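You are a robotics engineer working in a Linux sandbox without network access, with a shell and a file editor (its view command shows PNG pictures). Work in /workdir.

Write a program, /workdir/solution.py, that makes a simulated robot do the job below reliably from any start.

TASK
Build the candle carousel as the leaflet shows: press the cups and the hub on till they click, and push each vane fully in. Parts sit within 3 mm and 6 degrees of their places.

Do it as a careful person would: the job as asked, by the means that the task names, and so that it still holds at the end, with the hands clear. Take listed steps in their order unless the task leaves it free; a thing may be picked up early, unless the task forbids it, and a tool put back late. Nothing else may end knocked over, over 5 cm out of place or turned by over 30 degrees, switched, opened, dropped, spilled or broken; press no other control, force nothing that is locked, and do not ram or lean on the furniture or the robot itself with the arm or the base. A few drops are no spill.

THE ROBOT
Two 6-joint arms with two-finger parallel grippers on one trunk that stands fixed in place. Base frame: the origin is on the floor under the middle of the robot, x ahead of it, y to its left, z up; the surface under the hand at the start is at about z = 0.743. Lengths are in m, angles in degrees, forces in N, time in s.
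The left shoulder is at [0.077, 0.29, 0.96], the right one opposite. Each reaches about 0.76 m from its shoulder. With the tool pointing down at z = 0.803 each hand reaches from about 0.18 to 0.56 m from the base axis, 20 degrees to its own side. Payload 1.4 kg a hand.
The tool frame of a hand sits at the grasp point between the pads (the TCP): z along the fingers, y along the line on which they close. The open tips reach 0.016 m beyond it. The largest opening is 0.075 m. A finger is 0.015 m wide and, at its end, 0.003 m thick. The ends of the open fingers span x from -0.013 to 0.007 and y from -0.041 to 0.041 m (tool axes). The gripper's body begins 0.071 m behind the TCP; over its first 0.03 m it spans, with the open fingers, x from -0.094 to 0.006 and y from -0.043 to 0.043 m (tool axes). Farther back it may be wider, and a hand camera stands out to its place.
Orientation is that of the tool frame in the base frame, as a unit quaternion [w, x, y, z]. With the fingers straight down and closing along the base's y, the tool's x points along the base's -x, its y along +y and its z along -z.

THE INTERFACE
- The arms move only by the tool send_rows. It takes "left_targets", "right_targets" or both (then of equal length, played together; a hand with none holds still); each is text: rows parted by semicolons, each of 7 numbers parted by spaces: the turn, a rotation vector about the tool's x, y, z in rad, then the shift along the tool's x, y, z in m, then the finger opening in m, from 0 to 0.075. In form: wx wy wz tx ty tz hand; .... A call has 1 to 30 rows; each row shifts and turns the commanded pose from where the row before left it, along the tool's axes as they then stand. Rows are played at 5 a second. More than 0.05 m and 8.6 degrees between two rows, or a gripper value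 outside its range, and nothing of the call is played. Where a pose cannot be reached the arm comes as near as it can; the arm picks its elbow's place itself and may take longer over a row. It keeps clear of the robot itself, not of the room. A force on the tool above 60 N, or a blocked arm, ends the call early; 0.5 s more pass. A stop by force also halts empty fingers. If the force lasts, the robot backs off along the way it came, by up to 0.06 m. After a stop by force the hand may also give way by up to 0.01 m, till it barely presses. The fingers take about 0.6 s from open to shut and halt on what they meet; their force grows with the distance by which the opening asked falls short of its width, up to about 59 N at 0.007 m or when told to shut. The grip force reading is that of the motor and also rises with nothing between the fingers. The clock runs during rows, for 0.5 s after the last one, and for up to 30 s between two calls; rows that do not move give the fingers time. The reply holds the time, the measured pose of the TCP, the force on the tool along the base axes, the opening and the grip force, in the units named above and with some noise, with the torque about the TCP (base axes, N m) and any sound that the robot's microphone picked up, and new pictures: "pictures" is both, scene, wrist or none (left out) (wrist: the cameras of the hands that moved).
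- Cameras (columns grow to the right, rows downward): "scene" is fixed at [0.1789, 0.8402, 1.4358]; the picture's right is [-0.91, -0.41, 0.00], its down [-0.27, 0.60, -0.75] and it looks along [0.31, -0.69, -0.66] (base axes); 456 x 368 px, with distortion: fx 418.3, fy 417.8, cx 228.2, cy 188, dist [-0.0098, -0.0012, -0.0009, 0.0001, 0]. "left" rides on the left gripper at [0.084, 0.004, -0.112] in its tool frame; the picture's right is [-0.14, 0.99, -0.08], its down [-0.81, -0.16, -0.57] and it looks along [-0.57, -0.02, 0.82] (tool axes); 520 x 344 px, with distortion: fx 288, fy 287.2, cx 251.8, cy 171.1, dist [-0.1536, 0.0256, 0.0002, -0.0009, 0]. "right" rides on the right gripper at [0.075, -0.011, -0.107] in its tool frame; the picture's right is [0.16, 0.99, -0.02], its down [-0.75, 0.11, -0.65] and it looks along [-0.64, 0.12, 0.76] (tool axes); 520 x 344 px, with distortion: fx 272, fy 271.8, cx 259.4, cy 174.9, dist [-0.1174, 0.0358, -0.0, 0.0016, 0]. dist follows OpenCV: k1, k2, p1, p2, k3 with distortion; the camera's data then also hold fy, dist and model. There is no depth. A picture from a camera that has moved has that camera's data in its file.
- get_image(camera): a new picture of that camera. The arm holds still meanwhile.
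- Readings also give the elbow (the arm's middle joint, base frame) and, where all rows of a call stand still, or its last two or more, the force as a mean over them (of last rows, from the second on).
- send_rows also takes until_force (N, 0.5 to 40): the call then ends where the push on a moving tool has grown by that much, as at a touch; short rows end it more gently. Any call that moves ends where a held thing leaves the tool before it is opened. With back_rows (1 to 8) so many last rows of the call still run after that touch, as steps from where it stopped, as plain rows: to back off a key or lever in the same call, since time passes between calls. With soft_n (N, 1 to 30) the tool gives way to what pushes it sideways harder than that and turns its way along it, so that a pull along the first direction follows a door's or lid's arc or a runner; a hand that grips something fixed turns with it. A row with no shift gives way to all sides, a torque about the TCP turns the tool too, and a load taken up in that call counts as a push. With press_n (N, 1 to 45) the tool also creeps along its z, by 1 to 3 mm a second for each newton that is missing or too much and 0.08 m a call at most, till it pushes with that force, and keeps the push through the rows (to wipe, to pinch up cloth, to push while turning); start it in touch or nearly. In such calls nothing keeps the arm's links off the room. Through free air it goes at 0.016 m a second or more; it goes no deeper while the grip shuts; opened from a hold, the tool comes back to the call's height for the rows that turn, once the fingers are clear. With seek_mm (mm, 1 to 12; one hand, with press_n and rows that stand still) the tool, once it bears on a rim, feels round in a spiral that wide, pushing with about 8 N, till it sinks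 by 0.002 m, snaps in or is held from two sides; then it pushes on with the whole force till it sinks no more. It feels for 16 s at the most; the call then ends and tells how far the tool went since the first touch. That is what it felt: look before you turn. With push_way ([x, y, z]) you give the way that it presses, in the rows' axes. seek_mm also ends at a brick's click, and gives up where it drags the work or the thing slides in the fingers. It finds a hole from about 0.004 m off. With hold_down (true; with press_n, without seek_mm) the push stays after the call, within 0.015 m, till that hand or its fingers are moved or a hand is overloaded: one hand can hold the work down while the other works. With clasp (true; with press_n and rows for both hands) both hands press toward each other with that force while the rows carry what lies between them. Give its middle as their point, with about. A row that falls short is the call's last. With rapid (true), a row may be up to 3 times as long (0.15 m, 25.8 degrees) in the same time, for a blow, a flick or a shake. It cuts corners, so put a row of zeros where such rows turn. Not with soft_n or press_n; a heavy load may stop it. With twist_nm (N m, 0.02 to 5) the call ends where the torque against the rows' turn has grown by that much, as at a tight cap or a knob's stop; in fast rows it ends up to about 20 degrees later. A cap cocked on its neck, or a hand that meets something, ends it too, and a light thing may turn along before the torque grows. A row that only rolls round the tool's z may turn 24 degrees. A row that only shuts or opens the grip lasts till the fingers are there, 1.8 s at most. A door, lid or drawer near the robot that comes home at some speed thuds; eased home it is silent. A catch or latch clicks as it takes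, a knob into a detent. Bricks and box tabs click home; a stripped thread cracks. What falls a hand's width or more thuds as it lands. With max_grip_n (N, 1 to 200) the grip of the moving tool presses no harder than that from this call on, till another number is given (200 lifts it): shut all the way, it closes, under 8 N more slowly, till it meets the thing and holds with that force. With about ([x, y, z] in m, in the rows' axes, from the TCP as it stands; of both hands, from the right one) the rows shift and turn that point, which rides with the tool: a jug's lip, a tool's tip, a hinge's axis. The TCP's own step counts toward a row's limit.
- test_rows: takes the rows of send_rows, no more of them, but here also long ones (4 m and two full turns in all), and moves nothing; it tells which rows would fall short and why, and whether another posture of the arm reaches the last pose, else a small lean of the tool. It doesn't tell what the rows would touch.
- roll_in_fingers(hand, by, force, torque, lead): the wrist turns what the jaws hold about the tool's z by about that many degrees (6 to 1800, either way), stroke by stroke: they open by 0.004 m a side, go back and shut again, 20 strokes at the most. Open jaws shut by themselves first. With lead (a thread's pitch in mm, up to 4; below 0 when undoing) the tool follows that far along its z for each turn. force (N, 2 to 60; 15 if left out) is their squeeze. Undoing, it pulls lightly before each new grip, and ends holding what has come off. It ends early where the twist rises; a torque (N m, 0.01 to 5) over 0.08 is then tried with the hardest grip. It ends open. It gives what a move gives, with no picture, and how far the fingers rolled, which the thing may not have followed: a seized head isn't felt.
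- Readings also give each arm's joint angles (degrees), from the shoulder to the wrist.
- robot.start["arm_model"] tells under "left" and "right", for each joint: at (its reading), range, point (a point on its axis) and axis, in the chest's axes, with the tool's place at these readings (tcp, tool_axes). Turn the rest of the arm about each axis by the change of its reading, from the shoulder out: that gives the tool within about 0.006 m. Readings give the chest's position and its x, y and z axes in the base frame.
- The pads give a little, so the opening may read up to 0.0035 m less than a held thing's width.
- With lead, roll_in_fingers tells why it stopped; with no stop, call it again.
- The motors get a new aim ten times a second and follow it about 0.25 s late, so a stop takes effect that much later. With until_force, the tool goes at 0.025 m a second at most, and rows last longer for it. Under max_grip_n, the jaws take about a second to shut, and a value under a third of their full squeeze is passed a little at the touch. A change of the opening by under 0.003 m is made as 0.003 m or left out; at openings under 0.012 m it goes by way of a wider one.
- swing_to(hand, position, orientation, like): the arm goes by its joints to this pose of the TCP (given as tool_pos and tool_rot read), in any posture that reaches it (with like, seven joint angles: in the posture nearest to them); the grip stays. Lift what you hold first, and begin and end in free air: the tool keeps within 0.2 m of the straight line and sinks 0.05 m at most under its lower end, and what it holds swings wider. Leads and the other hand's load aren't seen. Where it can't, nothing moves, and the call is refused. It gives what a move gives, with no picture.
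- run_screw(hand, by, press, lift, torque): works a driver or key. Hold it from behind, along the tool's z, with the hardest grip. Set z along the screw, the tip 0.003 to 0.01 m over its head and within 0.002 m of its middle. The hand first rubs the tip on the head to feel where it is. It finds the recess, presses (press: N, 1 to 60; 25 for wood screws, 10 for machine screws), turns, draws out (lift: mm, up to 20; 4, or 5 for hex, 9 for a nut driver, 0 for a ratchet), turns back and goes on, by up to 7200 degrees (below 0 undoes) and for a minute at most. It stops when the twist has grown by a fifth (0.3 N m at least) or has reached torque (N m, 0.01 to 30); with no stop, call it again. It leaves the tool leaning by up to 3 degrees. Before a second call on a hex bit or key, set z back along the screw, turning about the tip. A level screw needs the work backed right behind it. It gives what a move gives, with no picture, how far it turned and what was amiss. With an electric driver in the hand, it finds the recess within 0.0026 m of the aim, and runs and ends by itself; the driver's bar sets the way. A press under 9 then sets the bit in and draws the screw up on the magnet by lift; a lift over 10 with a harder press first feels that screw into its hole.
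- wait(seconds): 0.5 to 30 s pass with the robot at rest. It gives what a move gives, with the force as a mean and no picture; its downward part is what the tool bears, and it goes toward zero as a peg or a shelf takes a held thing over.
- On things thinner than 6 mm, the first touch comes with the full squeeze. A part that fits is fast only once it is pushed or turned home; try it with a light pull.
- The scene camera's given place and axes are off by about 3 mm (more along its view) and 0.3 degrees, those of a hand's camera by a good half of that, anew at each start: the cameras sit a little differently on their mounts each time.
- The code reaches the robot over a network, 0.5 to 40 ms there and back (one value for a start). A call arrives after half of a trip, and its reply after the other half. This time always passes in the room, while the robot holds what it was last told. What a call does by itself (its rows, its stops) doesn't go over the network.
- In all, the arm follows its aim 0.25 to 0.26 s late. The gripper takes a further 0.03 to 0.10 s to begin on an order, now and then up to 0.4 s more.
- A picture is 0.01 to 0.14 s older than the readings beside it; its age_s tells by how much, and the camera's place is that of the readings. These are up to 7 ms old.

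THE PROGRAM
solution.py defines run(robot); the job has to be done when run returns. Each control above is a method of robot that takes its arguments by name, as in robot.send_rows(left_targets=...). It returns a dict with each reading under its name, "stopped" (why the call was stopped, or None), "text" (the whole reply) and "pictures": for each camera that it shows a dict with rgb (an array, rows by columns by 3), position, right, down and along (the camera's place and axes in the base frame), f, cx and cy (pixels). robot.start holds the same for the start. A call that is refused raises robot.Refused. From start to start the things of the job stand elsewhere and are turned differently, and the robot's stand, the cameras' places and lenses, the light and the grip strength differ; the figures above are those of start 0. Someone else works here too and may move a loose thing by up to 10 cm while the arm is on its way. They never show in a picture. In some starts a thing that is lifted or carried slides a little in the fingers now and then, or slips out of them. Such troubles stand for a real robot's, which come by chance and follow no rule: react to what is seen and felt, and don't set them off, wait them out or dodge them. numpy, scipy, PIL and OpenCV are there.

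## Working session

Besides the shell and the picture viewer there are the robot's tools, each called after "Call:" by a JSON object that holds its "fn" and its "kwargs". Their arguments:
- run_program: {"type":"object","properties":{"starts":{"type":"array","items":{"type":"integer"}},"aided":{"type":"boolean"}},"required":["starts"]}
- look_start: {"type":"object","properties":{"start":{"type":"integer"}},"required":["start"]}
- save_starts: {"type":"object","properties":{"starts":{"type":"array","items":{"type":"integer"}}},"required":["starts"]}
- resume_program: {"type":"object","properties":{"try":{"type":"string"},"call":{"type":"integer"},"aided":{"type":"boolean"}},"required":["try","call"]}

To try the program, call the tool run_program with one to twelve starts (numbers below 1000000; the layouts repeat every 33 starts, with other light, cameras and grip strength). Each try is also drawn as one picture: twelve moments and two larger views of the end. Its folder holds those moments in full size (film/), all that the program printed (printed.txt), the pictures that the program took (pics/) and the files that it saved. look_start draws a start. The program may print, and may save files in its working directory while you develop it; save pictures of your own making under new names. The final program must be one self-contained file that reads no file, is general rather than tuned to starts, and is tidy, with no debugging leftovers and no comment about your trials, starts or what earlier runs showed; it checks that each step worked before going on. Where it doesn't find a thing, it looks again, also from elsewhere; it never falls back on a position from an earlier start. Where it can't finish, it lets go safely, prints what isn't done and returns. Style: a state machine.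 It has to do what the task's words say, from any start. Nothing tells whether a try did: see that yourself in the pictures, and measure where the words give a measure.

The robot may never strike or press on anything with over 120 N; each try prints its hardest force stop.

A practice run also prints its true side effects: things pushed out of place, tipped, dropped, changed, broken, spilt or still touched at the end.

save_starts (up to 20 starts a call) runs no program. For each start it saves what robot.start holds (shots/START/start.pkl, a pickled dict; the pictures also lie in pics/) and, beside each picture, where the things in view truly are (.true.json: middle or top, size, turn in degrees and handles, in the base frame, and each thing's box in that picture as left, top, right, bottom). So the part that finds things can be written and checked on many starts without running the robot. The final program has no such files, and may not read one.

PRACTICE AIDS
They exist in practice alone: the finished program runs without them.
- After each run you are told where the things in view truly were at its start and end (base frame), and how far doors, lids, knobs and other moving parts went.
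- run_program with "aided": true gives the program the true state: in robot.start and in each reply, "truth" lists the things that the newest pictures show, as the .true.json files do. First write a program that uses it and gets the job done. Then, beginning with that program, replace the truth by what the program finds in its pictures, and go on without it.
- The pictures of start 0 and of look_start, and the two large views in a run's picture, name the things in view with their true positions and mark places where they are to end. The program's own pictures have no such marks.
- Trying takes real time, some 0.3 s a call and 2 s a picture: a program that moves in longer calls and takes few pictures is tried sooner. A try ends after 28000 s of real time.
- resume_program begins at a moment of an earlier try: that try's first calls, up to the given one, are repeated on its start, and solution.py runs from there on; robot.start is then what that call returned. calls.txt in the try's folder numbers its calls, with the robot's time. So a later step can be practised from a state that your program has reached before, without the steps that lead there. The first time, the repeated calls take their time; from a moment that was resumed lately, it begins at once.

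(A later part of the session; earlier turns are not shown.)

```bash
cd /workdir && cat src/a_kin.py src/b_view.py src/c_parts.py
```

```text
"""Build the candle carousel in the leaflet's order: cups, candles, spindle, firs, hub, vanes."""
import copy
import itertools
from collections import namedtuple

import cv2
import numpy as np
from scipy import ndimage, signal, sparse
from scipy.sparse.csgraph import connected_components
from scipy.spatial import ConvexHull, cKDTree
from scipy.spatial.transform import Rotation

# ---------------------------------------------------------------------------
# Poses are 4 x 4 matrices; lengths are in metres, angles in radians.
# ---------------------------------------------------------------------------

MM = 1e-3
DEG = np.pi / 180
EX, EY, EZ = np.eye(3)


def pose(place=(0, 0, 0), rotvec=(0, 0, 0)):
    place, rotvec = np.asarray(place, float), np.array(rotvec, float)
    T = np.zeros((place + rotvec).shape[:-1] + (4, 4))
    T[..., :3, :3], T[..., :3, 3], T[..., 3, 3] = Rotation.from_rotvec(rotvec).as_matrix(), place, 1
    return T


def turn(axis, angle):
    return pose(rotvec=np.multiply.outer(angle, axis))


def combinations(*values):
    return np.array(list(itertools.product(*values))).T


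def inverse(T):
    return np.linalg.inv(T)


def carry(T, points):
    return np.asarray(points, float) @ T[:3, :3].T + T[:3, 3]


def rotvec_of(T):
    return Rotation.from_matrix(T[:3, :3]).as_rotvec()


def nudged(T, shift=(0, 0, 0), rotvec=(0, 0, 0)):
    """T shifted, and turned about its own origin, both in the axes of its parent frame."""
    out = pose(T[:3, 3] + shift, rotvec)
    out[:3, :3] = out[:3, :3] @ T[:3, :3]
    return out


def between(A, B, share):
    return nudged(A, share * (B[:3, 3] - A[:3, 3]), share * rotvec_of(B @ inverse(A)))


def length(v):
    return np.linalg.norm(v, axis=-1)


def unit(v):
    return v / np.maximum(length(v), 1e-12)[..., None]


def heading(v):
    return np.arctan2(v[1], v[0])


def wrap(angle, period=2 * np.pi):
    return (angle + period / 2) % period - period / 2


def tilt_of(T):
    return np.arccos(np.clip(T[2, 2], -1, 1))


def ring(angles, radius=1.0, height=0.0):
    angles = np.asarray(angles, float)
    return np.stack([radius * np.cos(angles), radius * np.sin(angles), height + 0 * angles], -1)


def hand_pose(place, yaw, pitch, roll=0.0):
    """The tool at place, its fingers swung by pitch from straight down toward the heading yaw."""
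    return pose(place) @ turn(EZ, yaw) @ turn(EY, np.pi - pitch) @ turn(EZ, roll)


# ---------------------------------------------------------------------------
# Kinematics. Both arms are alike; a posture is six angles, counted from the
# one with the upper arm upright and all the rest pointing ahead.
# ---------------------------------------------------------------------------

SIDES = {"left": 1.0, "right": -1.0}
JOINT_AXES = (2, 1, 1, 1, 2, 0)
LINKS = np.array([(0.02, 0, 0), (0, 0, 0.264), (0.245, 0, 0.06), (0.074, 0, 0), (0.0353, 0, 0), (0.131, 0, -0.044)])
JOINT_LOW = np.array([-100, -60, -88, -88, -88, -118]) * DEG
JOINT_HIGH = np.array([100, 118, 80, 88, 88, 118]) * DEG
FLANGE = turn(EY, np.pi / 2)
LINK_MASSES = (0.0, 1.47, 0.98, 0.47, 0.4, 0.7)
MASS_CENTRES = np.array([(0, 0, 0), (0, 0, 0.132), (0.122, 0, 0.03), (0.052, 0, 0.05), (0.035, 0, 0), (0.04, 0, -0.004)])


def shoulder(side):
    return np.array([0.06, 0.3 * SIDES[side], 0.96])


def link_frames(side, angles):
    """The frames of the six links and of the tool, for one posture or a stack of them."""
    angles = np.asarray(angles, float)
    frames = np.zeros(angles.shape[:-1] + (7, 4, 4))
    T, offset = np.eye(4), shoulder(side)
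    for j, axis in enumerate(JOINT_AXES):
        u, v = (axis + 1) % 3, (axis + 2) % 3
        step = np.zeros(angles.shape[:-1] + (4, 4))
        step[..., axis, axis] = step[..., 3, 3] = 1
        step[..., u, u] = step[..., v, v] = np.cos(angles[..., j])
        step[..., v, u] = np.sin(angles[..., j])
        step[..., u, v] = -step[..., v, u]
        step[..., :3, 3] = offset
        T = frames[..., j, :, :] = T @ step
        offset = LINKS[j]
    frames[..., 6, :, :] = T @ pose(offset) @ FLANGE
    return frames


def tool_at(side, angles):
    return link_frames(side, angles)[..., 6, :, :]


def joint_axes(frames):
    return np.einsum("...jab,jb->...ja", frames[..., :6, :3, :3], np.eye(3)[list(JOINT_AXES)])


def joint_margin(angles):
    return np.minimum(angles - JOINT_LOW, JOINT_HIGH - angles).min(-1)


def posture_for(side, T):
    """The posture that puts the tool at T, and how far (an angle) it is from the arm's limits."""
    x, y, z = (T[..., :3, :] @ (-0.044, 0, -0.1663, 1) - shoulder(side)).T
    base = np.arctan2(y, x)
    M = (turn(EZ, -base) @ T @ FLANGE.T).T
    slope = np.arctan2(-M[0, 2], M[0, 0])
    out = np.hypot(x, y) - LINKS[0, 0] - LINKS[3, 0] * np.cos(slope)
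    up = z + LINKS[3, 0] * np.sin(slope)
    upper, fore, span = length(LINKS[1]), length(LINKS[2]), np.hypot(out, up)
    bend = np.arccos(np.clip((span ** 2 - upper ** 2 - fore ** 2) / (2 * upper * fore), -1, 1))
    lift = np.arctan2(out, up) - np.arctan2(fore * np.sin(bend), upper + fore * np.cos(bend))
    elbow = bend - np.arctan2(LINKS[2, 0], LINKS[2, 2])
    angles = np.array([base, lift, elbow, slope - lift - elbow,
                       np.arcsin(np.clip(M[0, 1], -1, 1)), np.arctan2(-M[2, 1], M[1, 1])]).T
    return angles, np.minimum(joint_margin(angles), (upper + fore - span - 2 * MM) * 0.5 * DEG / MM)


def gravity_torques(side, angles):
    frames = link_frames(side, angles)
    centres = np.einsum("jab,jb->ja", frames[:6, :3, :3], MASS_CENTRES) + frames[:6, :3, 3]
    levers = centres[None] - frames[:6, None, :3, 3]
    moments = np.einsum("jk,jka->ja", np.triu(np.tile(LINK_MASSES, (6, 1))), levers)
    return (np.cross(moments, -9.81 * EZ) * joint_axes(frames)).sum(1)


class Calibration:
    """How an arm's true pose differs from the one that its motors tell.

    The rows of values: joint offsets; sag for each N m of gravity; play that gravity takes up; play
    that the last motion takes up; shift and tilt of the arm's base; shift and tilt of its camera.
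    """

    UNITS = np.array([[DEG] * 6] * 4 + [[MM] * 3 + [DEG] * 3] * 2)
    USUAL = UNITS * [(0, 0.45, 0.25, 0, 0, 0), (0, 0.035, 0.05, 0.3, 0.4, 0.4), (0, 0, 0, 0.25, 0.09, 0.05),
                     (0.125, 0.02, 0.01, 0.01, 0.035, 0.025), (1.3, 0, -3.1, 0, -1.1, 0), (0, 0, 0, 0, 0, 0)]
    SPREAD = UNITS * [(0.4, 0.6, 0.7, 4, 3, 4), (0.001, 0.02, 0.025, 0.1, 0.2, 0.1), (0.001, 0.001, 0.001, 0.1, 0.06, 0.08),
                      (0.04, 0.02, 0.015, 0.02, 0.025, 0.025), (1.5, 1.5, 2, 0.12, 0.25, 0.35), (2, 2, 2, 0.2, 0.2, 0.2)]
    HOME = np.array([0, 3, 14, 73, 0, 0]) * DEG

    def __init__(self, side):
        self.side = side
        self.adopt(self.USUAL)

    def adopt(self, values):
        """The readings are about right with the arm at home, whatever the joints' offsets are."""
        self.values = values
        drift = tool_at(self.side, [self.HOME, self.HOME + values[0]])[:, :3, 3]
        centre = shoulder(self.side)
        self.base = pose(centre + drift[0] - drift[1] + values[4, :3], values[4, 3:]) @ pose(-centre)

    def _causes(self, angles, play):
        torques = gravity_torques(self.side, angles)
        return np.array([np.ones(6), torques, np.tanh(torques / 0.05), -play * np.ones(6)])

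    def correction(self, angles, play):
        """The motion that takes the hand from where it is read to where it truly is."""
        bent = angles + (self._causes(angles, play) * self.values[:4]).sum(0)
        read, true = tool_at(self.side, [angles, bent])
        return self.base @ true @ inverse(read)

    def mount(self):
        return pose(self.values[5, :3], self.values[5, 3:])

    def posture(self, T):
        """The true posture for a true pose of the tool, and how far it is from the arm's limits."""
        true, margin = posture_for(self.side, inverse(self.base) @ T)
        return true, np.minimum(margin, joint_margin(true - self.values[0]))

    def frames(self, postures):
        return self.base @ link_frames(self.side, postures)

    def motor_angles(self, posture, play):
        return posture - (self._causes(posture - self.values[0], play) * self.values[:4]).sum(0)

    def camera_jacobian(self, angles, play, camera):
        """The camera's shift and turn (6 rows) for a change of each of the values (36 columns)."""
        def twists(posture, point):
            frames = link_frames(self.side, posture + self.values[0])
            axes = joint_axes(frames)
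            point = frames[6, :3, 3] if point is None else point
            return np.r_[np.cross(axes, point - frames[:6, :3, 3]).T, axes.T]

        joints = twists(angles, carry(inverse(self.base), camera[:3, 3]))
        blocks = [joints * cause for cause in self._causes(angles, play)]
        blocks[0][:3] -= twists(self.HOME, None)[:3]
        base = np.eye(6)
        base[:3, 3:] = np.cross(np.eye(3), camera[:3, 3] - shoulder(self.side)).T
        return np.hstack(blocks + [base, np.kron(np.eye(2), camera[:3, :3])])


# ---------------------------------------------------------------------------
# Pictures, and the calibration of the arms from them.
# ---------------------------------------------------------------------------

FINGER_TIP = np.array([(7, 0, 16), (7, 2.5, 16), (-2, 0, 16), (-2, 2.5, 16), (6, 0.5, -8), (6, 6.5, -8), (-21, 0.5, -8), (-21, 6.5, -8)]) * MM
FINGER_ROOT = np.array([(6, 0.5, -8), (6, 6.5, -8), (-21, 0.5, -8), (-50, 2, -45), (-94, 3, -66), (3, 2, -70),
                        (3, 26.5, -70), (3, 24.5, -56), (-94, 26, -70)]) * MM
PALM = np.array(list(itertools.product((-94, 6), (-44, 44), (-67, -140)))) * MM


class View:
    """A picture from a hand's camera, with the true poses of camera and tool."""

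    def __init__(self, picture, arm):
        self.rgb = np.ascontiguousarray(picture["rgb"], np.uint8)
        self.focal = np.array([picture["f"], picture.get("fy", picture["f"])], float)
        self.centre = np.array([picture["cx"], picture["cy"]], float)
        self.dist = np.array(picture.get("dist", np.zeros(5)), float)
        axes = Rotation.from_matrix(np.transpose([picture["right"], picture["down"], picture["along"]]))
        self.read_camera = pose(picture["position"], axes.as_rotvec())
        self.read_tool, self.angles, self.play = arm.read_tool, arm.angles, arm.play
        self.width, self.calibration = arm.width, arm.calibration
        self.colour = np.sqrt(cv2.GaussianBlur(self.rgb.astype(np.float32) ** 2, (0, 0), 0.7))
        self.locate()
        self.free = self._beside_hand()

    def locate(self):
        correction = self.calibration.correction(self.angles, self.play)
        self.tool = correction @ self.read_tool
        self.camera = correction @ self.read_camera @ self.calibration.mount()

    @property
    def eye(self):
        return self.camera[:3, 3]

    def _beside_hand(self):
        """For each pixel, how many pixels away the hand itself or the picture's border is."""
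        mask = np.zeros(self.rgb.shape[:2], np.uint8)
        mask[1:-1, 1:-1] = 1
        solids = [(piece + EY * self.width / 2) * (1, way, 1) for piece in (FINGER_TIP, FINGER_ROOT) for way in (1, -1)]
        for corners in solids + [PALM]:
            points = (corners[:, None] + corners[None]).reshape(-1, 3) / 2
            cv2.fillConvexPoly(mask, cv2.convexHull(np.round(self.project(carry(self.tool, points))).astype(np.int32)), 0)
        return cv2.distanceTransform(mask, cv2.DIST_L2, 3)

    def project(self, points):
        local = (np.asarray(points) - self.eye) @ self.camera[:3, :3]
        flat = local[..., :2] / np.maximum(local[..., 2:], MM)
        r2 = np.minimum((flat * flat).sum(-1, keepdims=True), 3.0)
        k1, k2, p1, p2, _ = self.dist
        near = np.clip(flat, -2, 2)
        skew = 2 * near[..., :1] * near[..., 1:] * (p1, p2) + (r2 + 2 * near * near) * (p2, p1)
        return (flat * (1 + k1 * r2 + k2 * r2 * r2) + skew) * self.focal + self.centre

    def flatten(self, pixels):
        """Pixels as points of an ideal picture, one unit ahead of the camera."""
        K = np.array([[self.focal[0], 0, self.centre[0]], [0, self.focal[1], self.centre[1]], [0, 0, 1]])
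        pixels = np.array(pixels, float).reshape(-1, 1, 2)
        flat = cv2.undistortPointsIter(pixels, K, self.dist, None, None, (3, 30, 1e-6)).reshape(-1, 2)
        return np.c_[flat, np.ones(len(flat))]

    def rays(self, pixels):
        return unit(self.flatten(pixels) @ self.camera[:3, :3].T)

    def on_level(self, pixels, height):
        rays = self.rays(pixels)
        return self.eye + rays * (height - self.eye[2]) / rays[:, 2:]


def sample(image, pixels):
    """The image's values at any array of pixel places; zero outside it."""
    flat = np.clip(pixels, -9, 9999).reshape(-1, 2).astype(np.float32)
    count = len(flat)
    grid = np.zeros((count // 256 + 1, 256, 2), np.float32)
    grid.reshape(-1, 2)[:count] = flat
    values = cv2.remap(image, grid, None, cv2.INTER_LINEAR)
    return values.reshape((-1,) + image.shape[2:])[:count].reshape(pixels.shape[:-1] + image.shape[2:])


def feature_tracks(views):
    """Sightings of marks that several views show: view, mark, ideal picture point and weight of each."""
    sift = cv2.SIFT_create(nfeatures=800, contrastThreshold=0.015, enable_precise_upscale=True)
    flats, codes, weights = [], [], []
    for view in views:
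        keys, code = sift.detectAndCompute(cv2.cvtColor(view.rgb, cv2.COLOR_RGB2GRAY), (view.free > 10).astype(np.uint8))
        if len(keys) < 2:
            keys, code = [cv2.KeyPoint(0, 0, 1)] * 2, np.ones((2, 128), np.float32)
        flats.append(view.flatten([key.pt for key in keys]))
        codes.append(np.sqrt(code / code.sum(1, keepdims=True)))
        weights.append(np.array([view.focal[0] / (0.3 + 0.05 * key.size) for key in keys]))
    first = np.cumsum([0] + [len(flat) for flat in flats])
    links = [np.zeros((0, 2), int)]
    for i, j in itertools.combinations(range(len(views)), 2):
        likeness = codes[i] @ codes[j].T
        best = likeness.argmax(1)
        gaps = np.sqrt(np.maximum(2 - 2 * np.partition(likeness, -2, 1)[:, -2:], 0))
        a = np.flatnonzero((likeness.argmax(0)[best] == np.arange(len(best))) & (gaps[:, 1] < 0.8 * gaps[:, 0]))
        along_i = unit(flats[i][a] @ views[i].camera[:3, :3].T)
        along_j = unit(flats[j][best[a]] @ views[j].camera[:3, :3].T)
        seen = unit(views[i].eye - views[j].eye + along_i[:, None] * np.geomspace(0.12, 3, 60)[:, None])
        a = a[(seen * along_j[:, None]).sum(2).max(1) > np.cos(11 * DEG)]
        if len(a) < 10:
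            continue
        agree = cv2.findEssentialMat(flats[i][a, :2].copy(), flats[j][best[a], :2].copy(), np.eye(3), cv2.RANSAC, 0.99, 0.004)[1]
        if agree is not None and agree.sum() >= 9:
            a = a[agree.ravel() > 0]
            links.append(np.c_[first[i] + a, first[j] + best[a]])
    links = np.concatenate(links)
    mark = connected_components(sparse.coo_matrix((np.ones(len(links)), links.T), shape=(first[-1],) * 2), directed=False)[1]
< truncated lines 339-406 >
...   return -redness(colour)


def yellowness(colour):
    return (colour[..., 1] - colour[..., 2]) / (colour[..., 1] + colour[..., 2] + 10)


def lightness(colour):
    return 0.5 * np.log(colour.sum(-1) + 30)


def darkness(colour):
    return -lightness(colour)


class Piece:
    """A convex body or a flat face. Its cue is a measure of colour that is higher on it than beside it."""

    def __init__(self, corners, cue=None, weight=1.0, facing=None):
        self.corners, self.cue, self.weight, self.facing = np.array(corners, float) * MM, cue, weight, facing
        self.planes = np.unique(ConvexHull(self.corners).equations.round(6), axis=0) if facing is None else None

    def hides(self, points, eye):
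        start = points @ self.planes[:, :3].T + self.planes[:, 3] + 0.3 * MM
        rate = (eye - points) @ self.planes[:, :3].T + 1e-12
        cross = -start / rate
        return np.where(rate < 0, cross, 0).max(1) < np.where(rate > 0, cross, 1).min(1)

    def skin(self, step=2.5 * MM):
        low, high = self.corners.min(0), self.corners.max(0)
        axes = [np.linspace(a, b, int((b - a) / step) + 2) for a, b in zip(low, high)]
        grid = np.stack(np.meshgrid(*axes), -1).reshape(-1, 3)
        outside = grid @ self.planes[:, :3].T + self.planes[:, 3]
        gap, face = outside.max(1), outside.argmax(1)
        return (grid - gap[:, None] * self.planes[face, :3])[abs(gap) < step / 2]


def turned(*profile, at=(0, 0, 0)):
    """The corners of a round body, from its (radius, height) pairs in mm."""
    count = 4 * int(2.5 * np.sqrt(max(radius for radius, _ in profile)))
    return np.concatenate([ring(np.arange(count) * 2 * np.pi / count, radius, height) for radius, height in profile]) + at


def slab(outline, *heights):
    return [(x, y, z) for z in heights for x, y, *_ in outline]


STUDS = ring(np.arange(4) * 90 * DEG, 90, 18)
PEGS = ring(np.arange(3) * 120 * DEG, 43, 8)
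SLOT_SLANT = 35 * DEG
SLOTS = [turn(EZ, a) @ pose((36, 0, 14), EX * SLOT_SLANT) for a in np.arange(6) * 60 * DEG]
HEXAGON = ring((np.arange(6) + 0.5) * 60 * DEG, 41.57)
BLADE = [(x, y * way) for x, y in [(22, 8), (86, 22), (96, 19), (100, 11)] for way in (1, -1)]
TAB = [(x, y * way) for x, y in [(0, 6.5), (2, 8), (22, 8)] for way in (1, -1)]

SHAPES = {
    "foot": [Piece(turned((112, 0), (112, 14), (108.3, 18)), darkness, 0.6), Piece(turned((10.8, 18), (10.8, 23.6)), yellowness),
             Piece(turned((2.7, 23.6), (2.7, 73), (1.7, 74)))]
            + [Piece(turned((2.7, 0), (2.7, 6), (2.1, 7), at=stud), yellowness, 2.0) for stud in STUDS],
    "cup": [Piece(turned((11, 0), (11, 12)), yellowness, 0.7), Piece(turned((18, 12), (18, 13)), yellowness),
            Piece(turned((11.5, 13), (11.5, 28)), None, 0.7), Piece(turned((9.7, 28)), darkness, 0.7, EZ)],
    "candle": [Piece(turned((8.2, 0), (9, 1), (9, 60), (4.3, 68.2)), redness)],
    "spindle": [Piece(turned((62, 0), (62, 8)), None, 0.5), Piece(turned((62, 8)), facing=EZ), Piece(turned((9, 8), (9, 188), (7.5, 190))),
                Piece(turned((3.9, 190), (3.9, 203), (2.8, 204.2)))]
               + [Piece(turned((2.5, 0), (2.5, 7), (1.8, 8), at=peg), yellowness, 2.0) for peg in PEGS],
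    "fir": [Piece(turned((9, 0), (9, 12.1)), None, 0.5), Piece(turned((14.5, 12.1), (14.5, 21.2), (8.8, 30.5)), greenness),
            Piece(turned((12.1, 30.5), (5.8, 43.6)), greenness), Piece(turned((8.5, 43.6), (0.9, 61.7)), greenness)],
    "hub": [Piece(slab(HEXAGON, 0, 28), None, 0.5), Piece(slab(HEXAGON, 28), facing=EZ),
            Piece(turned((11, 28), (11, 44), (8.9, 49.3), (3, 52.4)), redness)]
           + [Piece(carry(slot, slab([(0, -7.8), (0, 7.8)], -2.3, 2.3)), darkness, 2.0, slot[:3, 0]) for slot in SLOTS],
    "vane": [Piece(slab(outline, -2, 2), None, 0.5) for outline in (BLADE, TAB)]
            + [Piece(slab(outline, z), lightness, 1.0, EZ * np.sign(z)) for outline in (BLADE, TAB) for z in (-2, 2)],
}
SKINS = {kind: np.concatenate([p.skin() for p in pieces if p.planes is not None]) for kind, pieces in SHAPES.items()}

Fitting = namedtuple("Fitting", "count base places outward depth clicks")
FITTINGS = {
    "cup": Fitting(4, "foot", pose(STUDS), EZ, 7, True),
    "candle": Fitting(4, "cup", [pose(14 * EZ)], EZ, 14, False),
    "spindle": Fitting(1, "foot", [pose(24 * EZ)], EZ, 50, False),
    "fir": Fitting(3, "spindle", pose(PEGS), EZ, 8, False),
    "hub": Fitting(1, "spindle", [pose(190 * EZ)], EZ, 14, True),
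    "vane": Fitting(6, "hub", SLOTS @ pose(-20.4 * EX), EX, 20.4, False),
}


class Seat:
    """The place for a part on another one, or (with no base) on the table."""

    def __init__(self, kind, base, local):
        self.kind, self.base, self.local, self.part = kind, base, local, None

    @property
    def pose(self):
        return self.base.pose @ nudged(self.local, self.local[:3, 3] * (self.base.scale * MM - 1)) if self.base else self.local

    @property
    def outward(self):
        return self.pose[:3, :3] @ FITTINGS[self.kind].outward if self.base else EZ

    @property
    def depth(self):
        return FITTINGS[self.kind].depth * self.base.scale * MM if self.base else 0.0

    @property
    def mouth(self):
        return self.pose[:3, 3] + self.outward * self.depth

    def way_left(self, part):
        return (part.place - self.pose[:3, 3]) @ self.outward

    @property
    def entrance(self):
        """Points that have to be seen to bring a part in."""
        across = np.cross(self.outward, EX + EZ / 3)
        return self.mouth + ring(range(6), 7 * MM, 4 * MM) @ [unit(across), unit(np.cross(self.outward, across)), self.outward]


class Part:
    def __init__(self, kind, at, scale):
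        self.kind, self._pose, self.scale = kind, at, scale
        self.seat, self.missed = None, 0
        self.seats = [Seat(name, self, local) for name, fitting in FITTINGS.items() if fitting.base == kind for local in fitting.places]

    @property
    def pose(self):
        return self._pose

    @pose.setter
    def pose(self, at):
        for rider in self.riders():
            rider.pose = at @ inverse(self._pose) @ rider.pose
        self._pose = at

    def riders(self):
        return [seat.part for seat in self.seats if seat.part]

    def family(self):
        return [self] + [member for rider in self.riders() for member in rider.family()]

    @property
    def place(self):
        return self.pose[:3, 3]

    def point(self, local):
        """Where a point of the part's drawing (in metres) is."""
        return carry(self.pose, np.asarray(local) * self.scale)

    def middle(self):
        return self.point(SKINS[self.kind].mean(0))

    def skin(self):
        return self.point(SKINS[self.kind])

    def hides(self, points, eye):
        points, eye = (carry(inverse(self.pose), p) / self.scale for p in (points, eye))
        hidden, along = np.zeros(len(points), bool), unit(eye - points)
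        for piece in SHAPES[self.kind]:
            centre = piece.corners.mean(0)
            near = length(np.cross(centre - points, along)) < length(piece.corners - centre).max()
            if piece.planes is not None and near.any():
                hidden[near] |= piece.hides(points[near], eye)
        return hidden


def outline_of(part, view, others=(), spacing=3.0):
    """The visible points of the part's outlines: places, pixels, outward normals and piece numbers."""
    found = [(np.zeros((0, 3)), np.zeros((0, 3)), np.zeros(0, int))]
    for number, piece in enumerate(SHAPES[part.kind]):
        corners = part.point(piece.corners)
        local = (corners - view.eye) @ view.camera[:3, :3]
        away = piece.facing is not None and unit(view.eye - corners.mean(0)) @ part.pose[:3, :3] @ piece.facing < 0.15
        corners, local = corners[local[:, 2] > 0.02], local[local[:, 2] > 0.02]
        if away or not piece.weight or len(corners) < 3:
            continue
        flat = local[:, :2] / local[:, 2:] * view.focal
        loop = cv2.convexHull(flat.astype(np.float32), returnPoints=False).ravel()
        loop = np.r_[loop, loop[0]]
        run = np.r_[0, np.cumsum(np.minimum(length(np.diff(flat[loop], axis=0)), 400))]
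        count = int(np.clip(run[-1] / spacing, 10, 150))
        marks = np.interp((np.arange(count) + 0.5) / count * run[-1], run, np.arange(len(loop)))
        edge = np.minimum(marks.astype(int), len(loop) - 2)
        along = corners[loop[edge + 1]] - corners[loop[edge]]
        found.append((corners[loop[edge]] + (marks - edge)[:, None] * along, unit(along), np.full(count, number)))
    points, along, numbers = (np.concatenate(column) for column in zip(*found))
    pixels = view.project(points)
    seen = sample(view.free, pixels) > 4
    if part.kind == "vane":
        seen &= abs(carry(inverse(part.pose), points)[:, 0] / part.scale - BLADE[0][0] * MM) > 0.01 * MM
    for other in {part, *others}:
        seen[seen] = ~other.hides(points[seen], view.eye)
    normals = unit(view.project(points + along * 0.1 * MM) - pixels)[:, ::-1] * (1, -1)
    return points[seen], pixels[seen], normals[seen], numbers[seen]


def edge_profiles(part, view, pixels, normals, numbers, reach):
    """How much like the part's edge the picture is at each half pixel along each normal, from 0 to 1."""
    steps = np.arange(-2 * reach - 4, 2 * reach + 5) / 2
    line = pixels[:, None] + normals[:, None] * steps[:, None]
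    aside = (normals[:, ::-1] * (0.6, -0.6))[:, None]
    one, two = sample(view.colour, line + aside), sample(view.colour, line - aside)
    colour = (one + two) / 2
    gain = colour / (colour.mean(1, keepdims=True) + 1)
    light = colour * gain / 2
    slope = length(light[:, 5:-3] - light[:, 3:-5]) - 0.5 * length((one - two) * gain)[:, 4:-4]
    slope = np.maximum(slope, 0) * (sample(view.free, line[:, 4:-4]) > 3)
    for number, piece in enumerate(SHAPES[part.kind]):
        if piece.cue:
            cue = piece.cue(colour[numbers == number])
            slope[numbers == number] *= np.clip((cue[:, :-8] - cue[:, 8:]) / 0.08, 0.05, 1)
    return slope / (slope + 8)


def freedoms(shift, tilt=(0, 0, 0), growth=0.0, axes=np.eye(3)):
    """The ways in which a pose is in doubt (mm and degrees along the axes), as columns."""
    doubt = np.diag(np.r_[np.multiply(shift, MM), np.multiply(tilt, DEG), growth])
    doubt[:6] = np.kron(np.eye(2), axes) @ doubt[:6]
    return doubt[:, doubt.any(0)]


def best_shift(profiles, rates, weights, reach):
    """A search for the change of pose that brings most of an outline onto edges."""
    random = np.random.default_rng(0)
    centres, rows = np.zeros((1, rates.shape[1])), np.arange(len(profiles))
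    for spread, blur in ((1.3, 3.0), (0.5, 2.0), (0.2, 1.5), (0.08, 1.0)):
        soft = np.pad(ndimage.gaussian_filter1d(profiles, blur, axis=1) - profiles.mean(1, keepdims=True), ((0, 0), (1, 1)))
        tries = np.r_[centres, centres[random.integers(len(centres), size=400)] + spread * random.standard_normal((400, rates.shape[1]))]
        index = np.clip(np.round(2 * (tries @ rates.T + reach)).astype(int) + 1, 0, soft.shape[1] - 1)
        merit = soft[rows, index] @ weights / weights.sum() - 0.002 * (tries ** 2).sum(1)
        centres = tries[np.argsort(-merit)[:8]]
    return centres[0]


def fit(doubts, views, others=(), slack=0.7 * MM):
    """Move the parts, each within its freedoms, till their outlines lie on the pictures' edges.

    Each camera may be off by slack. For each part, gives the share of its outline that found an edge.
    """
    if not views:
        return [0.0] * len(doubts)
    parts, starts = list(doubts), np.cumsum([0] + [ways.shape[1] for ways in doubts.values()])
    state = np.zeros(starts[-1] + 6 * len(views))
    origins = [(part.pose, part.scale, part.middle()) for part in parts]
    cameras, views = [view.camera for view in views], [copy.copy(view) for view in views]
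    for stage in range(3):
        rates, lines, weights, owners = [], [], [], []
        for (i, part), (j, view) in itertools.product(enumerate(parts), enumerate(views)):
            points, pixels, normals, numbers = outline_of(part, view, [*parts, *others])
            pull = ((view.project(points[:, None] + np.eye(3) * 1e-5) - pixels[:, None]) * normals[:, None]).sum(2) / 1e-5
            rate = np.zeros((len(points), len(state)))
            twist = np.c_[pull, np.cross(points - part.middle(), pull), ((points - part.place) * pull).sum(1)]
            rate[:, starts[i]:starts[i + 1]] = twist @ doubts[part]
            rate[:, starts[-1] + 6 * j:starts[-1] + 6 * j + 6] = -slack * np.c_[pull, 3 * np.cross(points - view.eye, pull)]
            rates.append(rate)
            lines.append((part, view, pixels, normals, numbers))
            weights.append(np.array([piece.weight for piece in SHAPES[part.kind]])[numbers])
            owners.append(np.full(len(points), i))
        rates, weights, owners = (np.concatenate(column) for column in (rates, weights, owners))
        if len(rates) < 8:
            return [0.0] * len(parts)
        reach = 4 if stage else int(np.clip(3 * np.percentile(length(rates), 90), 4, 45))
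        profiles = np.concatenate([edge_profiles(*line, reach) for line in lines])
        steps, rows, change = np.arange(-2 * reach, 2 * reach + 1) / 2, np.arange(len(rates)), np.zeros(len(state))
        for i in range(len(parts) if stage == 0 else 0):
            mine = np.flatnonzero(owners == i)
            mine, columns = mine[::len(mine) // 700 + 1], slice(starts[i], starts[i + 1])
            if len(mine) >= 8:
                change[columns] = best_shift(profiles[mine], rates[mine, columns], weights[mine], reach)
        peaks = profiles * (profiles >= ndimage.maximum_filter1d(profiles, 3, axis=1))
        for width in ((2.5, 2.0, 1.5), (2.0, 1.5, 1.2), (1.2, 1.0))[stage]:
            now = rates @ change
            best = (peaks ** 2 * np.exp(-0.5 * ((steps - now[:, None]) / width) ** 2))[:, 1:-1].argmax(1) + 1
            before, here, after = (profiles[rows, best + k] for k in (-1, 0, 1))
            edge = steps[best] + np.clip(0.25 * (after - before) / np.maximum(2 * here - before - after, 1e-6), -0.25, 0.25)
            match = np.clip(2.5 * peaks[rows, best] - 0.3, 0, 1) / (1 + ((edge - now) / width) ** 4)
            firm = rates.T * (2 * weights * match)
            change = np.linalg.solve(firm @ rates + np.eye(len(state)), firm @ edge - state)
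        state += change
        for i, (part, (first, scale, middle)) in enumerate(zip(parts, origins)):
            twist = doubts[part] @ state[starts[i]:starts[i + 1]]
            part.pose, part.scale = pose(middle + twist[:3], twist[3:6]) @ pose(-middle) @ first, scale * (1 + twist[6])
        for view, camera, twist in zip(views, cameras, slack * state[starts[-1]:].reshape(-1, 6)):
            view.camera = nudged(camera, twist[:3], 3 * twist[3:])
    return [(weights * match)[owners == i].sum() / (weights[owners == i].sum() + 5) for i in range(len(parts))]
```

```bash
cd /workdir && cat src/d_arm.py src/e_plan.py
```

```text
# ---------------------------------------------------------------------------
# Driving the arms. Poses are true ones; only an arm's aim and read_tool are in the motors' terms.
# ---------------------------------------------------------------------------

STIFFNESS = np.array([80, 80, 80, 10, 10, 10])
FRICTION_LAG = np.array([0.15, 0.31, 0.16, 0.16, 0.19, 0.16]) * DEG
GIVE = 0.22 * MM
WIDE_OPEN = 0.075
PINCH = np.array([3, 0, 14]) * MM
HAND_PIECES = [Piece(corners / MM) for corners in (FINGER_TIP, FINGER_ROOT, PALM)]
FINGER_SKIN = np.r_[FINGER_TIP, HAND_PIECES[0].skin(5 * MM), HAND_PIECES[1].skin(9 * MM)]
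LINK_BALLS = [(6, np.mgrid[-86:0:12, -36:37:12, -79:-78].reshape(3, -1).T * MM, 14),
              (6, np.linspace((-44, 0, -105), (-44, 0, -190), 6) * MM, 32), (6, [(-0.08, 0, -0.1)], 20),
              (3, np.linspace((74, 0, 45), (74, 0, 80), 3) * MM, 40), (3, np.linspace((0, 0, 0), (50, 0, 50), 3) * MM, 40),
              (2, np.linspace((0, 0, 45), (245, 0, 60), 9) * MM, 40)]


def hand_hides(tool, width, points, eye):
    points, eye = carry(inverse(tool), points), carry(inverse(tool), eye)
    hidden = HAND_PIECES[2].hides(points, eye)
    for piece, way in itertools.product(HAND_PIECES[:2], (1, -1)):
        hidden |= piece.hides(points * (1, way, 1) - EY * width / 2, eye * (1, way, 1) - EY * width / 2)
    return hidden


def line(start, goal, step):
    count = int(max(length(goal[:3, 3] - start[:3, 3]), 0.15 * length(rotvec_of(goal @ inverse(start)))) / step) + 1
    return np.array([between(start, goal, k / count) for k in range(count + 1)])


class Setback(Exception):
    """A step did not work; the scene has to be looked at anew."""


class Arm:
    def __init__(self, robot, side, arms):
        self.robot, self.side, self.arms = robot, side, arms
        self.calibration = Calibration(side)
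        self.angles, self.play, self.trim = None, np.zeros(6), np.zeros(6)
        self._note(robot.start)
        self.aim, self.opening = None, WIDE_OPEN
        self.held, self.hold = None, None
        self.sounds = ""
        picture = robot.start["pictures"][side]
        self.lens = carry(inverse(self.read_tool), picture["position"])

    @property
    def other(self):
        return next(arm for arm in self.arms if arm is not self)

    @property
    def tool(self):
        return self.calibration.correction(self.angles, self.play) @ self.read_tool

    @property
    def posture(self):
        return self.calibration.posture(self.tool)[0]

    def bearing(self, place):
        return heading(place - shoulder(self.side))

    def reaches(self, poses, margin=2 * DEG):
        return self.calibration.posture(np.asarray(poses))[1] > margin

    def balls(self, width):
        """Balls that cover the arm: the link, centre and radius of each."""
        camera = self.lens + (0.006, 0, -0.012)
        groups = [(6, (FINGER_SKIN + EY * width / 2) * (1, way, 1), 0.5) for way in (1, -1)]
        groups += [(6, [camera], 20), (6, np.linspace((-0.015, 0, -0.125), camera, 10), 12)] + LINK_BALLS
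        return [np.concatenate(column) for column in zip(*[
            (np.full(len(centres), link), centres, np.full(len(centres), radius * MM)) for link, centres, radius in groups])]

    def balls_at(self, posture):
        links, centres, radii = self.balls(self.width)
        frames = self.calibration.frames(posture)[links]
        return np.einsum("nij,nj->ni", frames[:, :3, :3], centres) + frames[:, :3, 3], radii

    def hides(self, points, eye):
        if length(carry(self.tool, self.lens) - eye) < 0.02:
            return np.zeros(len(points), bool)
        return hand_hides(self.tool, self.width, points, eye)

    def _note(self, reply):
        w, x, y, z = reply[self.side + "_tool_rot"]
        self.read_tool = pose(reply[self.side + "_tool_pos"], Rotation.from_quat([x, y, z, w]).as_rotvec())
        before, self.angles = self.angles, posture_for(self.side, self.read_tool)[0]
        if before is not None:
            self.play = np.clip(self.play + (self.angles - before) / (0.135 * DEG), -1, 1)
        self.width = reply[self.side + "_gripper_width"]
        self.force = np.array(reply.get(self.side + "_mean force", reply[self.side + "_contact_force"]))

    def _call(self, name, **arguments):
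        try:
            reply = getattr(self.robot, name)(**arguments)
        except self.robot.Refused as refusal:
            self.aim = None
            raise Setback(f"{name} was refused: {refusal}") from refusal
        for arm in self.arms:
            arm._note(reply)
            if arm.held:
                arm.held.pose = arm.tool @ arm.hold
        self.sounds += " ".join(str(value) for key, value in reply.items() if key == "heard")
        return reply

    def relax(self):
        """Aim at the place where the tool is. This also makes the aim known again after a stop."""
        aim = self.read_tool
        x, y, z, w = Rotation.from_matrix(aim[:3, :3]).as_quat()
        self._call("swing_to", hand=self.side, position=aim[:3, 3].tolist(), orientation=[w, x, y, z])
        self.aim = aim

    def drive(self, postures, **options):
        """Play motor postures, one a row."""
        if self.aim is None:
            self.relax()
        rows = []
        for goal in tool_at(self.side, postures):
            start, step = self.aim, inverse(self.aim) @ goal
            count = int(max(length(step[:3, 3]) / 0.048, length(rotvec_of(step)) / (8.3 * DEG))) + 1
            for k in range(count):
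                step = inverse(self.aim) @ between(start, goal, (k + 1) / count)
                row = np.r_[rotvec_of(step), step[:3, 3], self.opening].round(4)
                self.aim = self.aim @ pose(row[3:6], row[:3])
                rows.append(" ".join(f"{value:.4f}" for value in row))
        for first in range(0, len(rows), 30):
            reply = self._call("send_rows", **{self.side + "_targets": "; ".join(rows[first:first + 30])}, **options)
            trouble = reply["stopped"] or next((key for key in reply if "out of reach" in key), None)
            if trouble:
                self.aim = self.other.aim = None
                raise Setback(trouble)

    def stay(self, rows, **options):
        if self.aim is None:
            self.relax()
        self.drive([posture_for(self.side, self.aim)[0]] * rows, **options)

    def follow(self, postures):
        """Pass through true postures, leading each joint by what its friction takes."""
        ways = np.clip(np.diff(postures, axis=0, prepend=[self.posture]) / (0.18 * DEG), -1, 1)
        motors = [self.calibration.motor_angles(posture, way) for posture, way in zip(postures, ways)]
        self.drive(motors + FRICTION_LAG * ways + self.trim)

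    def glide(self, goal, step=12 * MM):
        """Move the tool on a straight line."""
        self.follow(self.calibration.posture(line(self.tool, goal, step)[1:])[0])

    def settle(self, goal, within=1.0 * MM, tries=5):
        """Bring the tool to the goal more closely than friction lets one move do."""
        for _ in range(tries):
            self.glide(goal)
            if length(self.tool[:3, 3] - goal[:3, 3]) < within:
                return
            self.trim = np.clip(self.trim + 0.3 * (self.calibration.posture(goal)[0] - self.posture), -DEG, DEG)

    def bend(self, posture):
        """How far beyond their places the joints must aim for the fingertips to push down with one newton."""
        frames = link_frames(self.side, posture)
        levers = (frames[..., 6:, :, :] @ pose(PINCH))[..., :3, 3] - frames[..., :6, :3, 3]
        return -np.cross(joint_axes(frames), levers)[..., 2] / STIFFNESS

    def lasting_push(self, posture):
        """The force with which the arm can go on pushing down without counting as blocked."""
        ahead = inverse(tool_at(self.side, posture)) @ tool_at(self.side, posture + 35 * self.bend(posture))
        angle = Rotation.from_matrix(ahead[..., :3, :3]).magnitude()
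        return 35 / np.maximum(length(ahead[..., :3, 3]) / 0.195, angle / (37 * DEG))

    def push(self, at, forces, rocking=0.0):
        """Push down with one force a row, while a torque of the given size circles to work the part in."""
        posture = self.calibration.posture(at)[0]
        torques = ring(0.8 * np.arange(len(forces)), rocking) @ joint_axes(link_frames(self.side, posture)).T
        self.drive(self.calibration.motor_angles(posture, self.play) + np.outer(forces, self.bend(posture)) + torques / STIFFNESS)

    def ease(self):
        """Take the load off the tool without moving it."""
        for _ in range(2):
            self.drive([self.angles] * 2)

    def fingers(self, opening):
        self.opening = float(np.clip(opening, 0, WIDE_OPEN))
        self.stay(4)

    def shut(self, squeeze):
        self.opening = 0.0
        self.stay(8, max_grip_n=squeeze)

    def spread(self):
        """Empty fingers open wide with the next move, out of the camera's way."""
        self.opening = self.opening if self.held else WIDE_OPEN

    def look(self):
        self.stay(1)
        return View(self.robot.get_image(camera=self.side)["pictures"][self.side], self)


# ---------------------------------------------------------------------------
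# Finding free ways for an arm.
# ---------------------------------------------------------------------------

BODY_SECTIONS = [((-1, -1), (0.125, 0.95)), ((-1, 0.74), (0.175, 0.86))]
ARM_GAP = 22 * MM
ROOMY = 25 * MM


class Space:
    """The room that one arm has, with given finger width and load, among things and the other arm."""

    def __init__(self, arm, floor, cruise, parts, clutter, other_posture):
        self.arm, self.floor, self.cruise, self.parts = arm, floor, cruise, parts
        things = np.concatenate([clutter] + [part.skin() for part in parts])
        voxels = np.floor(things / (7 * MM)) @ (1, 1e3, 1e6)
        self.fine, self.coarse = (cKDTree(cloud, balanced_tree=False) for cloud in (things, things[np.unique(voxels, return_index=True)[1]]))
        centres, radii = arm.other.balls_at(other_posture)
        self.other = [(cKDTree(centres[radii == radius]), radius + ARM_GAP) for radius in set(radii)]
        self.other_box = centres.min(0) - 0.13, centres.max(0) + 0.13
        self.load(max(arm.width, arm.opening), arm.held, arm.hold)

    def load(self, width, part=None, hold=None):
        self.links, self.centres, self.radii = self.arm.balls(width)
        if part:
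            skin = carry(hold, SKINS[part.kind][::len(SKINS[part.kind]) // 250] * part.scale)
            self.links, self.radii = np.r_[self.links, [6] * len(skin)], np.r_[self.radii, [0] * len(skin)]
            self.centres = np.r_[self.centres, skin]
        return self

    def _spread(self, postures):
        """Where the balls are, and how far their centres are from the robot's trunk and the arm's own upper half."""
        links = self.arm.calibration.frames(postures)
        centres = np.empty((len(links), len(self.links), 3))
        for link in np.unique(self.links):
            mine = self.links == link
            centres[:, mine] = self.centres[mine] @ links[:, link, :3, :3].transpose(0, 2, 1) + links[:, None, link, :3, 3]
        upper = (centres - links[:, None, 1, :3, 3]) @ links[:, 1, :3, :3]
        upper[..., 2] -= np.clip(upper[..., 2], 0, LINKS[1, 2])
        own = [length(upper) - 55 * MM] + [length(centres[..., ::2] - centres[..., ::2].clip(*box)) for box in BODY_SECTIONS]
        return centres, np.where(self.links == 6, np.min(own, 0), np.inf)

    def allows(self, aims):
        """Whether the motors may be aimed at these postures."""
        return joint_margin(aims).min() > 0 and (self._spread(aims)[1] > self.radii).all()

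    def gaps(self, postures, enough=ROOMY):
        """How far the arm is from touching anything in each posture, as far as that is less than enough."""
        centres, own = self._spread(postures)
        gaps = np.minimum(centres[..., 2] - self.floor, own)
        thin, close = np.broadcast_to(self.radii < 5 * MM, gaps.shape), (centres == centres.clip(*self.other_box)).all(2)
        checks = [(self.fine, 0, thin, MM), (self.coarse, MM, ~thin, 0.04)] + [(*cloud, close, 0.04) for cloud in self.other]
        for tree, extra, chosen, largest in checks:
            if chosen.any():
                gaps[chosen] = np.minimum(gaps[chosen], tree.query(centres[chosen], distance_upper_bound=enough + extra + largest)[0] - extra)
        return np.minimum((gaps - self.radii).min(1), enough)

    def gap(self, *poses, enough=ROOMY):
        postures, margins = self.arm.calibration.posture(np.array(poses))
        return self.gaps(postures, enough).min() if margins.min() > 2 * DEG else -1.0

    def hidden(self, points, tool):
        """The share of the points that parts hide from the hand's camera."""
        return np.any([part.hides(points, carry(tool, self.arm.lens)) for part in self.parts], 0).mean()

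    def lowness(self, postures):
        """How far the hand or its load is below the height at which it should travel."""
        tools, mine = self.arm.calibration.frames(postures)[:, 6, 2], self.links == 6
        return np.maximum(self.cruise - tools[:, 3] - (tools[:, :3] @ self.centres[mine].T - self.radii[mine]).min(1), 0)

    def above(self, tool, height):
        """A pose of the tool that is up to this much higher, with a free straight way to it."""
        inward, need = unit((shoulder(self.arm.side) - tool[:3, 3]) * (1, 1, 0)), min(self.gap(tool) - MM, 5 * MM)
        for share, back in itertools.product((1, 0.6, 0.3), (0, 0.4, 0.8)):
            higher = nudged(tool, share * height * (EZ + back * inward))
            if self.arm.reaches(higher) and self.gap(*line(tool, higher, 0.012)[1:]) > need:
                return higher
        return tool

    def route(self, start, goal):
        """Postures, one a row, that lead from start to goal; near both, the way may be as narrow and low as it is there."""
        def distance(a, b):
            return length((a - b) * (0.45, 0.45, 0.35, 0.22, 0.17, 0.12))

        def steps(a, b, stride):
            return np.linspace(a, b, int(distance(a, b) / stride) + 2)[1:]

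        def free(a, b):
            postures = steps(a, b, 0.015)
            away = np.c_[distance(postures, start), distance(postures, goal)]
            need = np.minimum((end_gaps + 0.12 * away).min(1), ROOMY) - 2 * MM
            batches = np.array_split(random.permutation(len(postures)), len(postures) // 8 + 1)
            return ((self.lowness(postures) < np.maximum(end_lows - climb * away, 0).max(1) + 0.02).all()
                    and all((self.gaps(postures[batch]) > need[batch]).all() for batch in batches))

        end_gaps, end_lows, climb = self.gaps([start, goal]), self.lowness([start, goal]), 0.4
        random = np.random.default_rng(0)
        trees, way = [[[start]], [[goal]]], [start, goal] if free(start, goal) else None
        for n in range(0 if way else 1500):
            climb -= 0.001
            mine, theirs = trees[n % 2], trees[1 - n % 2]
            lure = start + (goal - start) * random.random()
            lure[1:3] += ((-10 * DEG, 0) - lure[1:3]) * random.random()
            lure = np.clip(lure + random.normal(0, min(5 + n / 10, 30) * DEG, 6), JOINT_LOW + 8 * DEG, JOINT_HIGH - 8 * DEG)
            branch = mine[distance(np.array([branch[-1] for branch in mine]), lure).argmin()]
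            via = steps(branch[-1], lure, random.uniform(0.03, 0.2))[0]
            if abs(via[1:4].sum() - 60 * DEG) < 90 * DEG and via[2] > -60 * DEG and free(branch[-1], via):
                mine.append(branch + [via])
                rest = theirs[distance(np.array([branch[-1] for branch in theirs]), via).argmin()]
                if free(via, rest[-1]):
                    way = (mine[-1] + rest[::-1])[::-1 if n % 2 else 1]
                    break
        if way is None:
            raise Setback(f"no free way for the {self.arm.side} arm")
        for i in range(len(way) - 2, 0, -1):
            if free(way[i - 1], way[i + 1]):
                del way[i]
        return np.concatenate([steps(a, b, 0.03) for a, b in zip(way, way[1:])])
```

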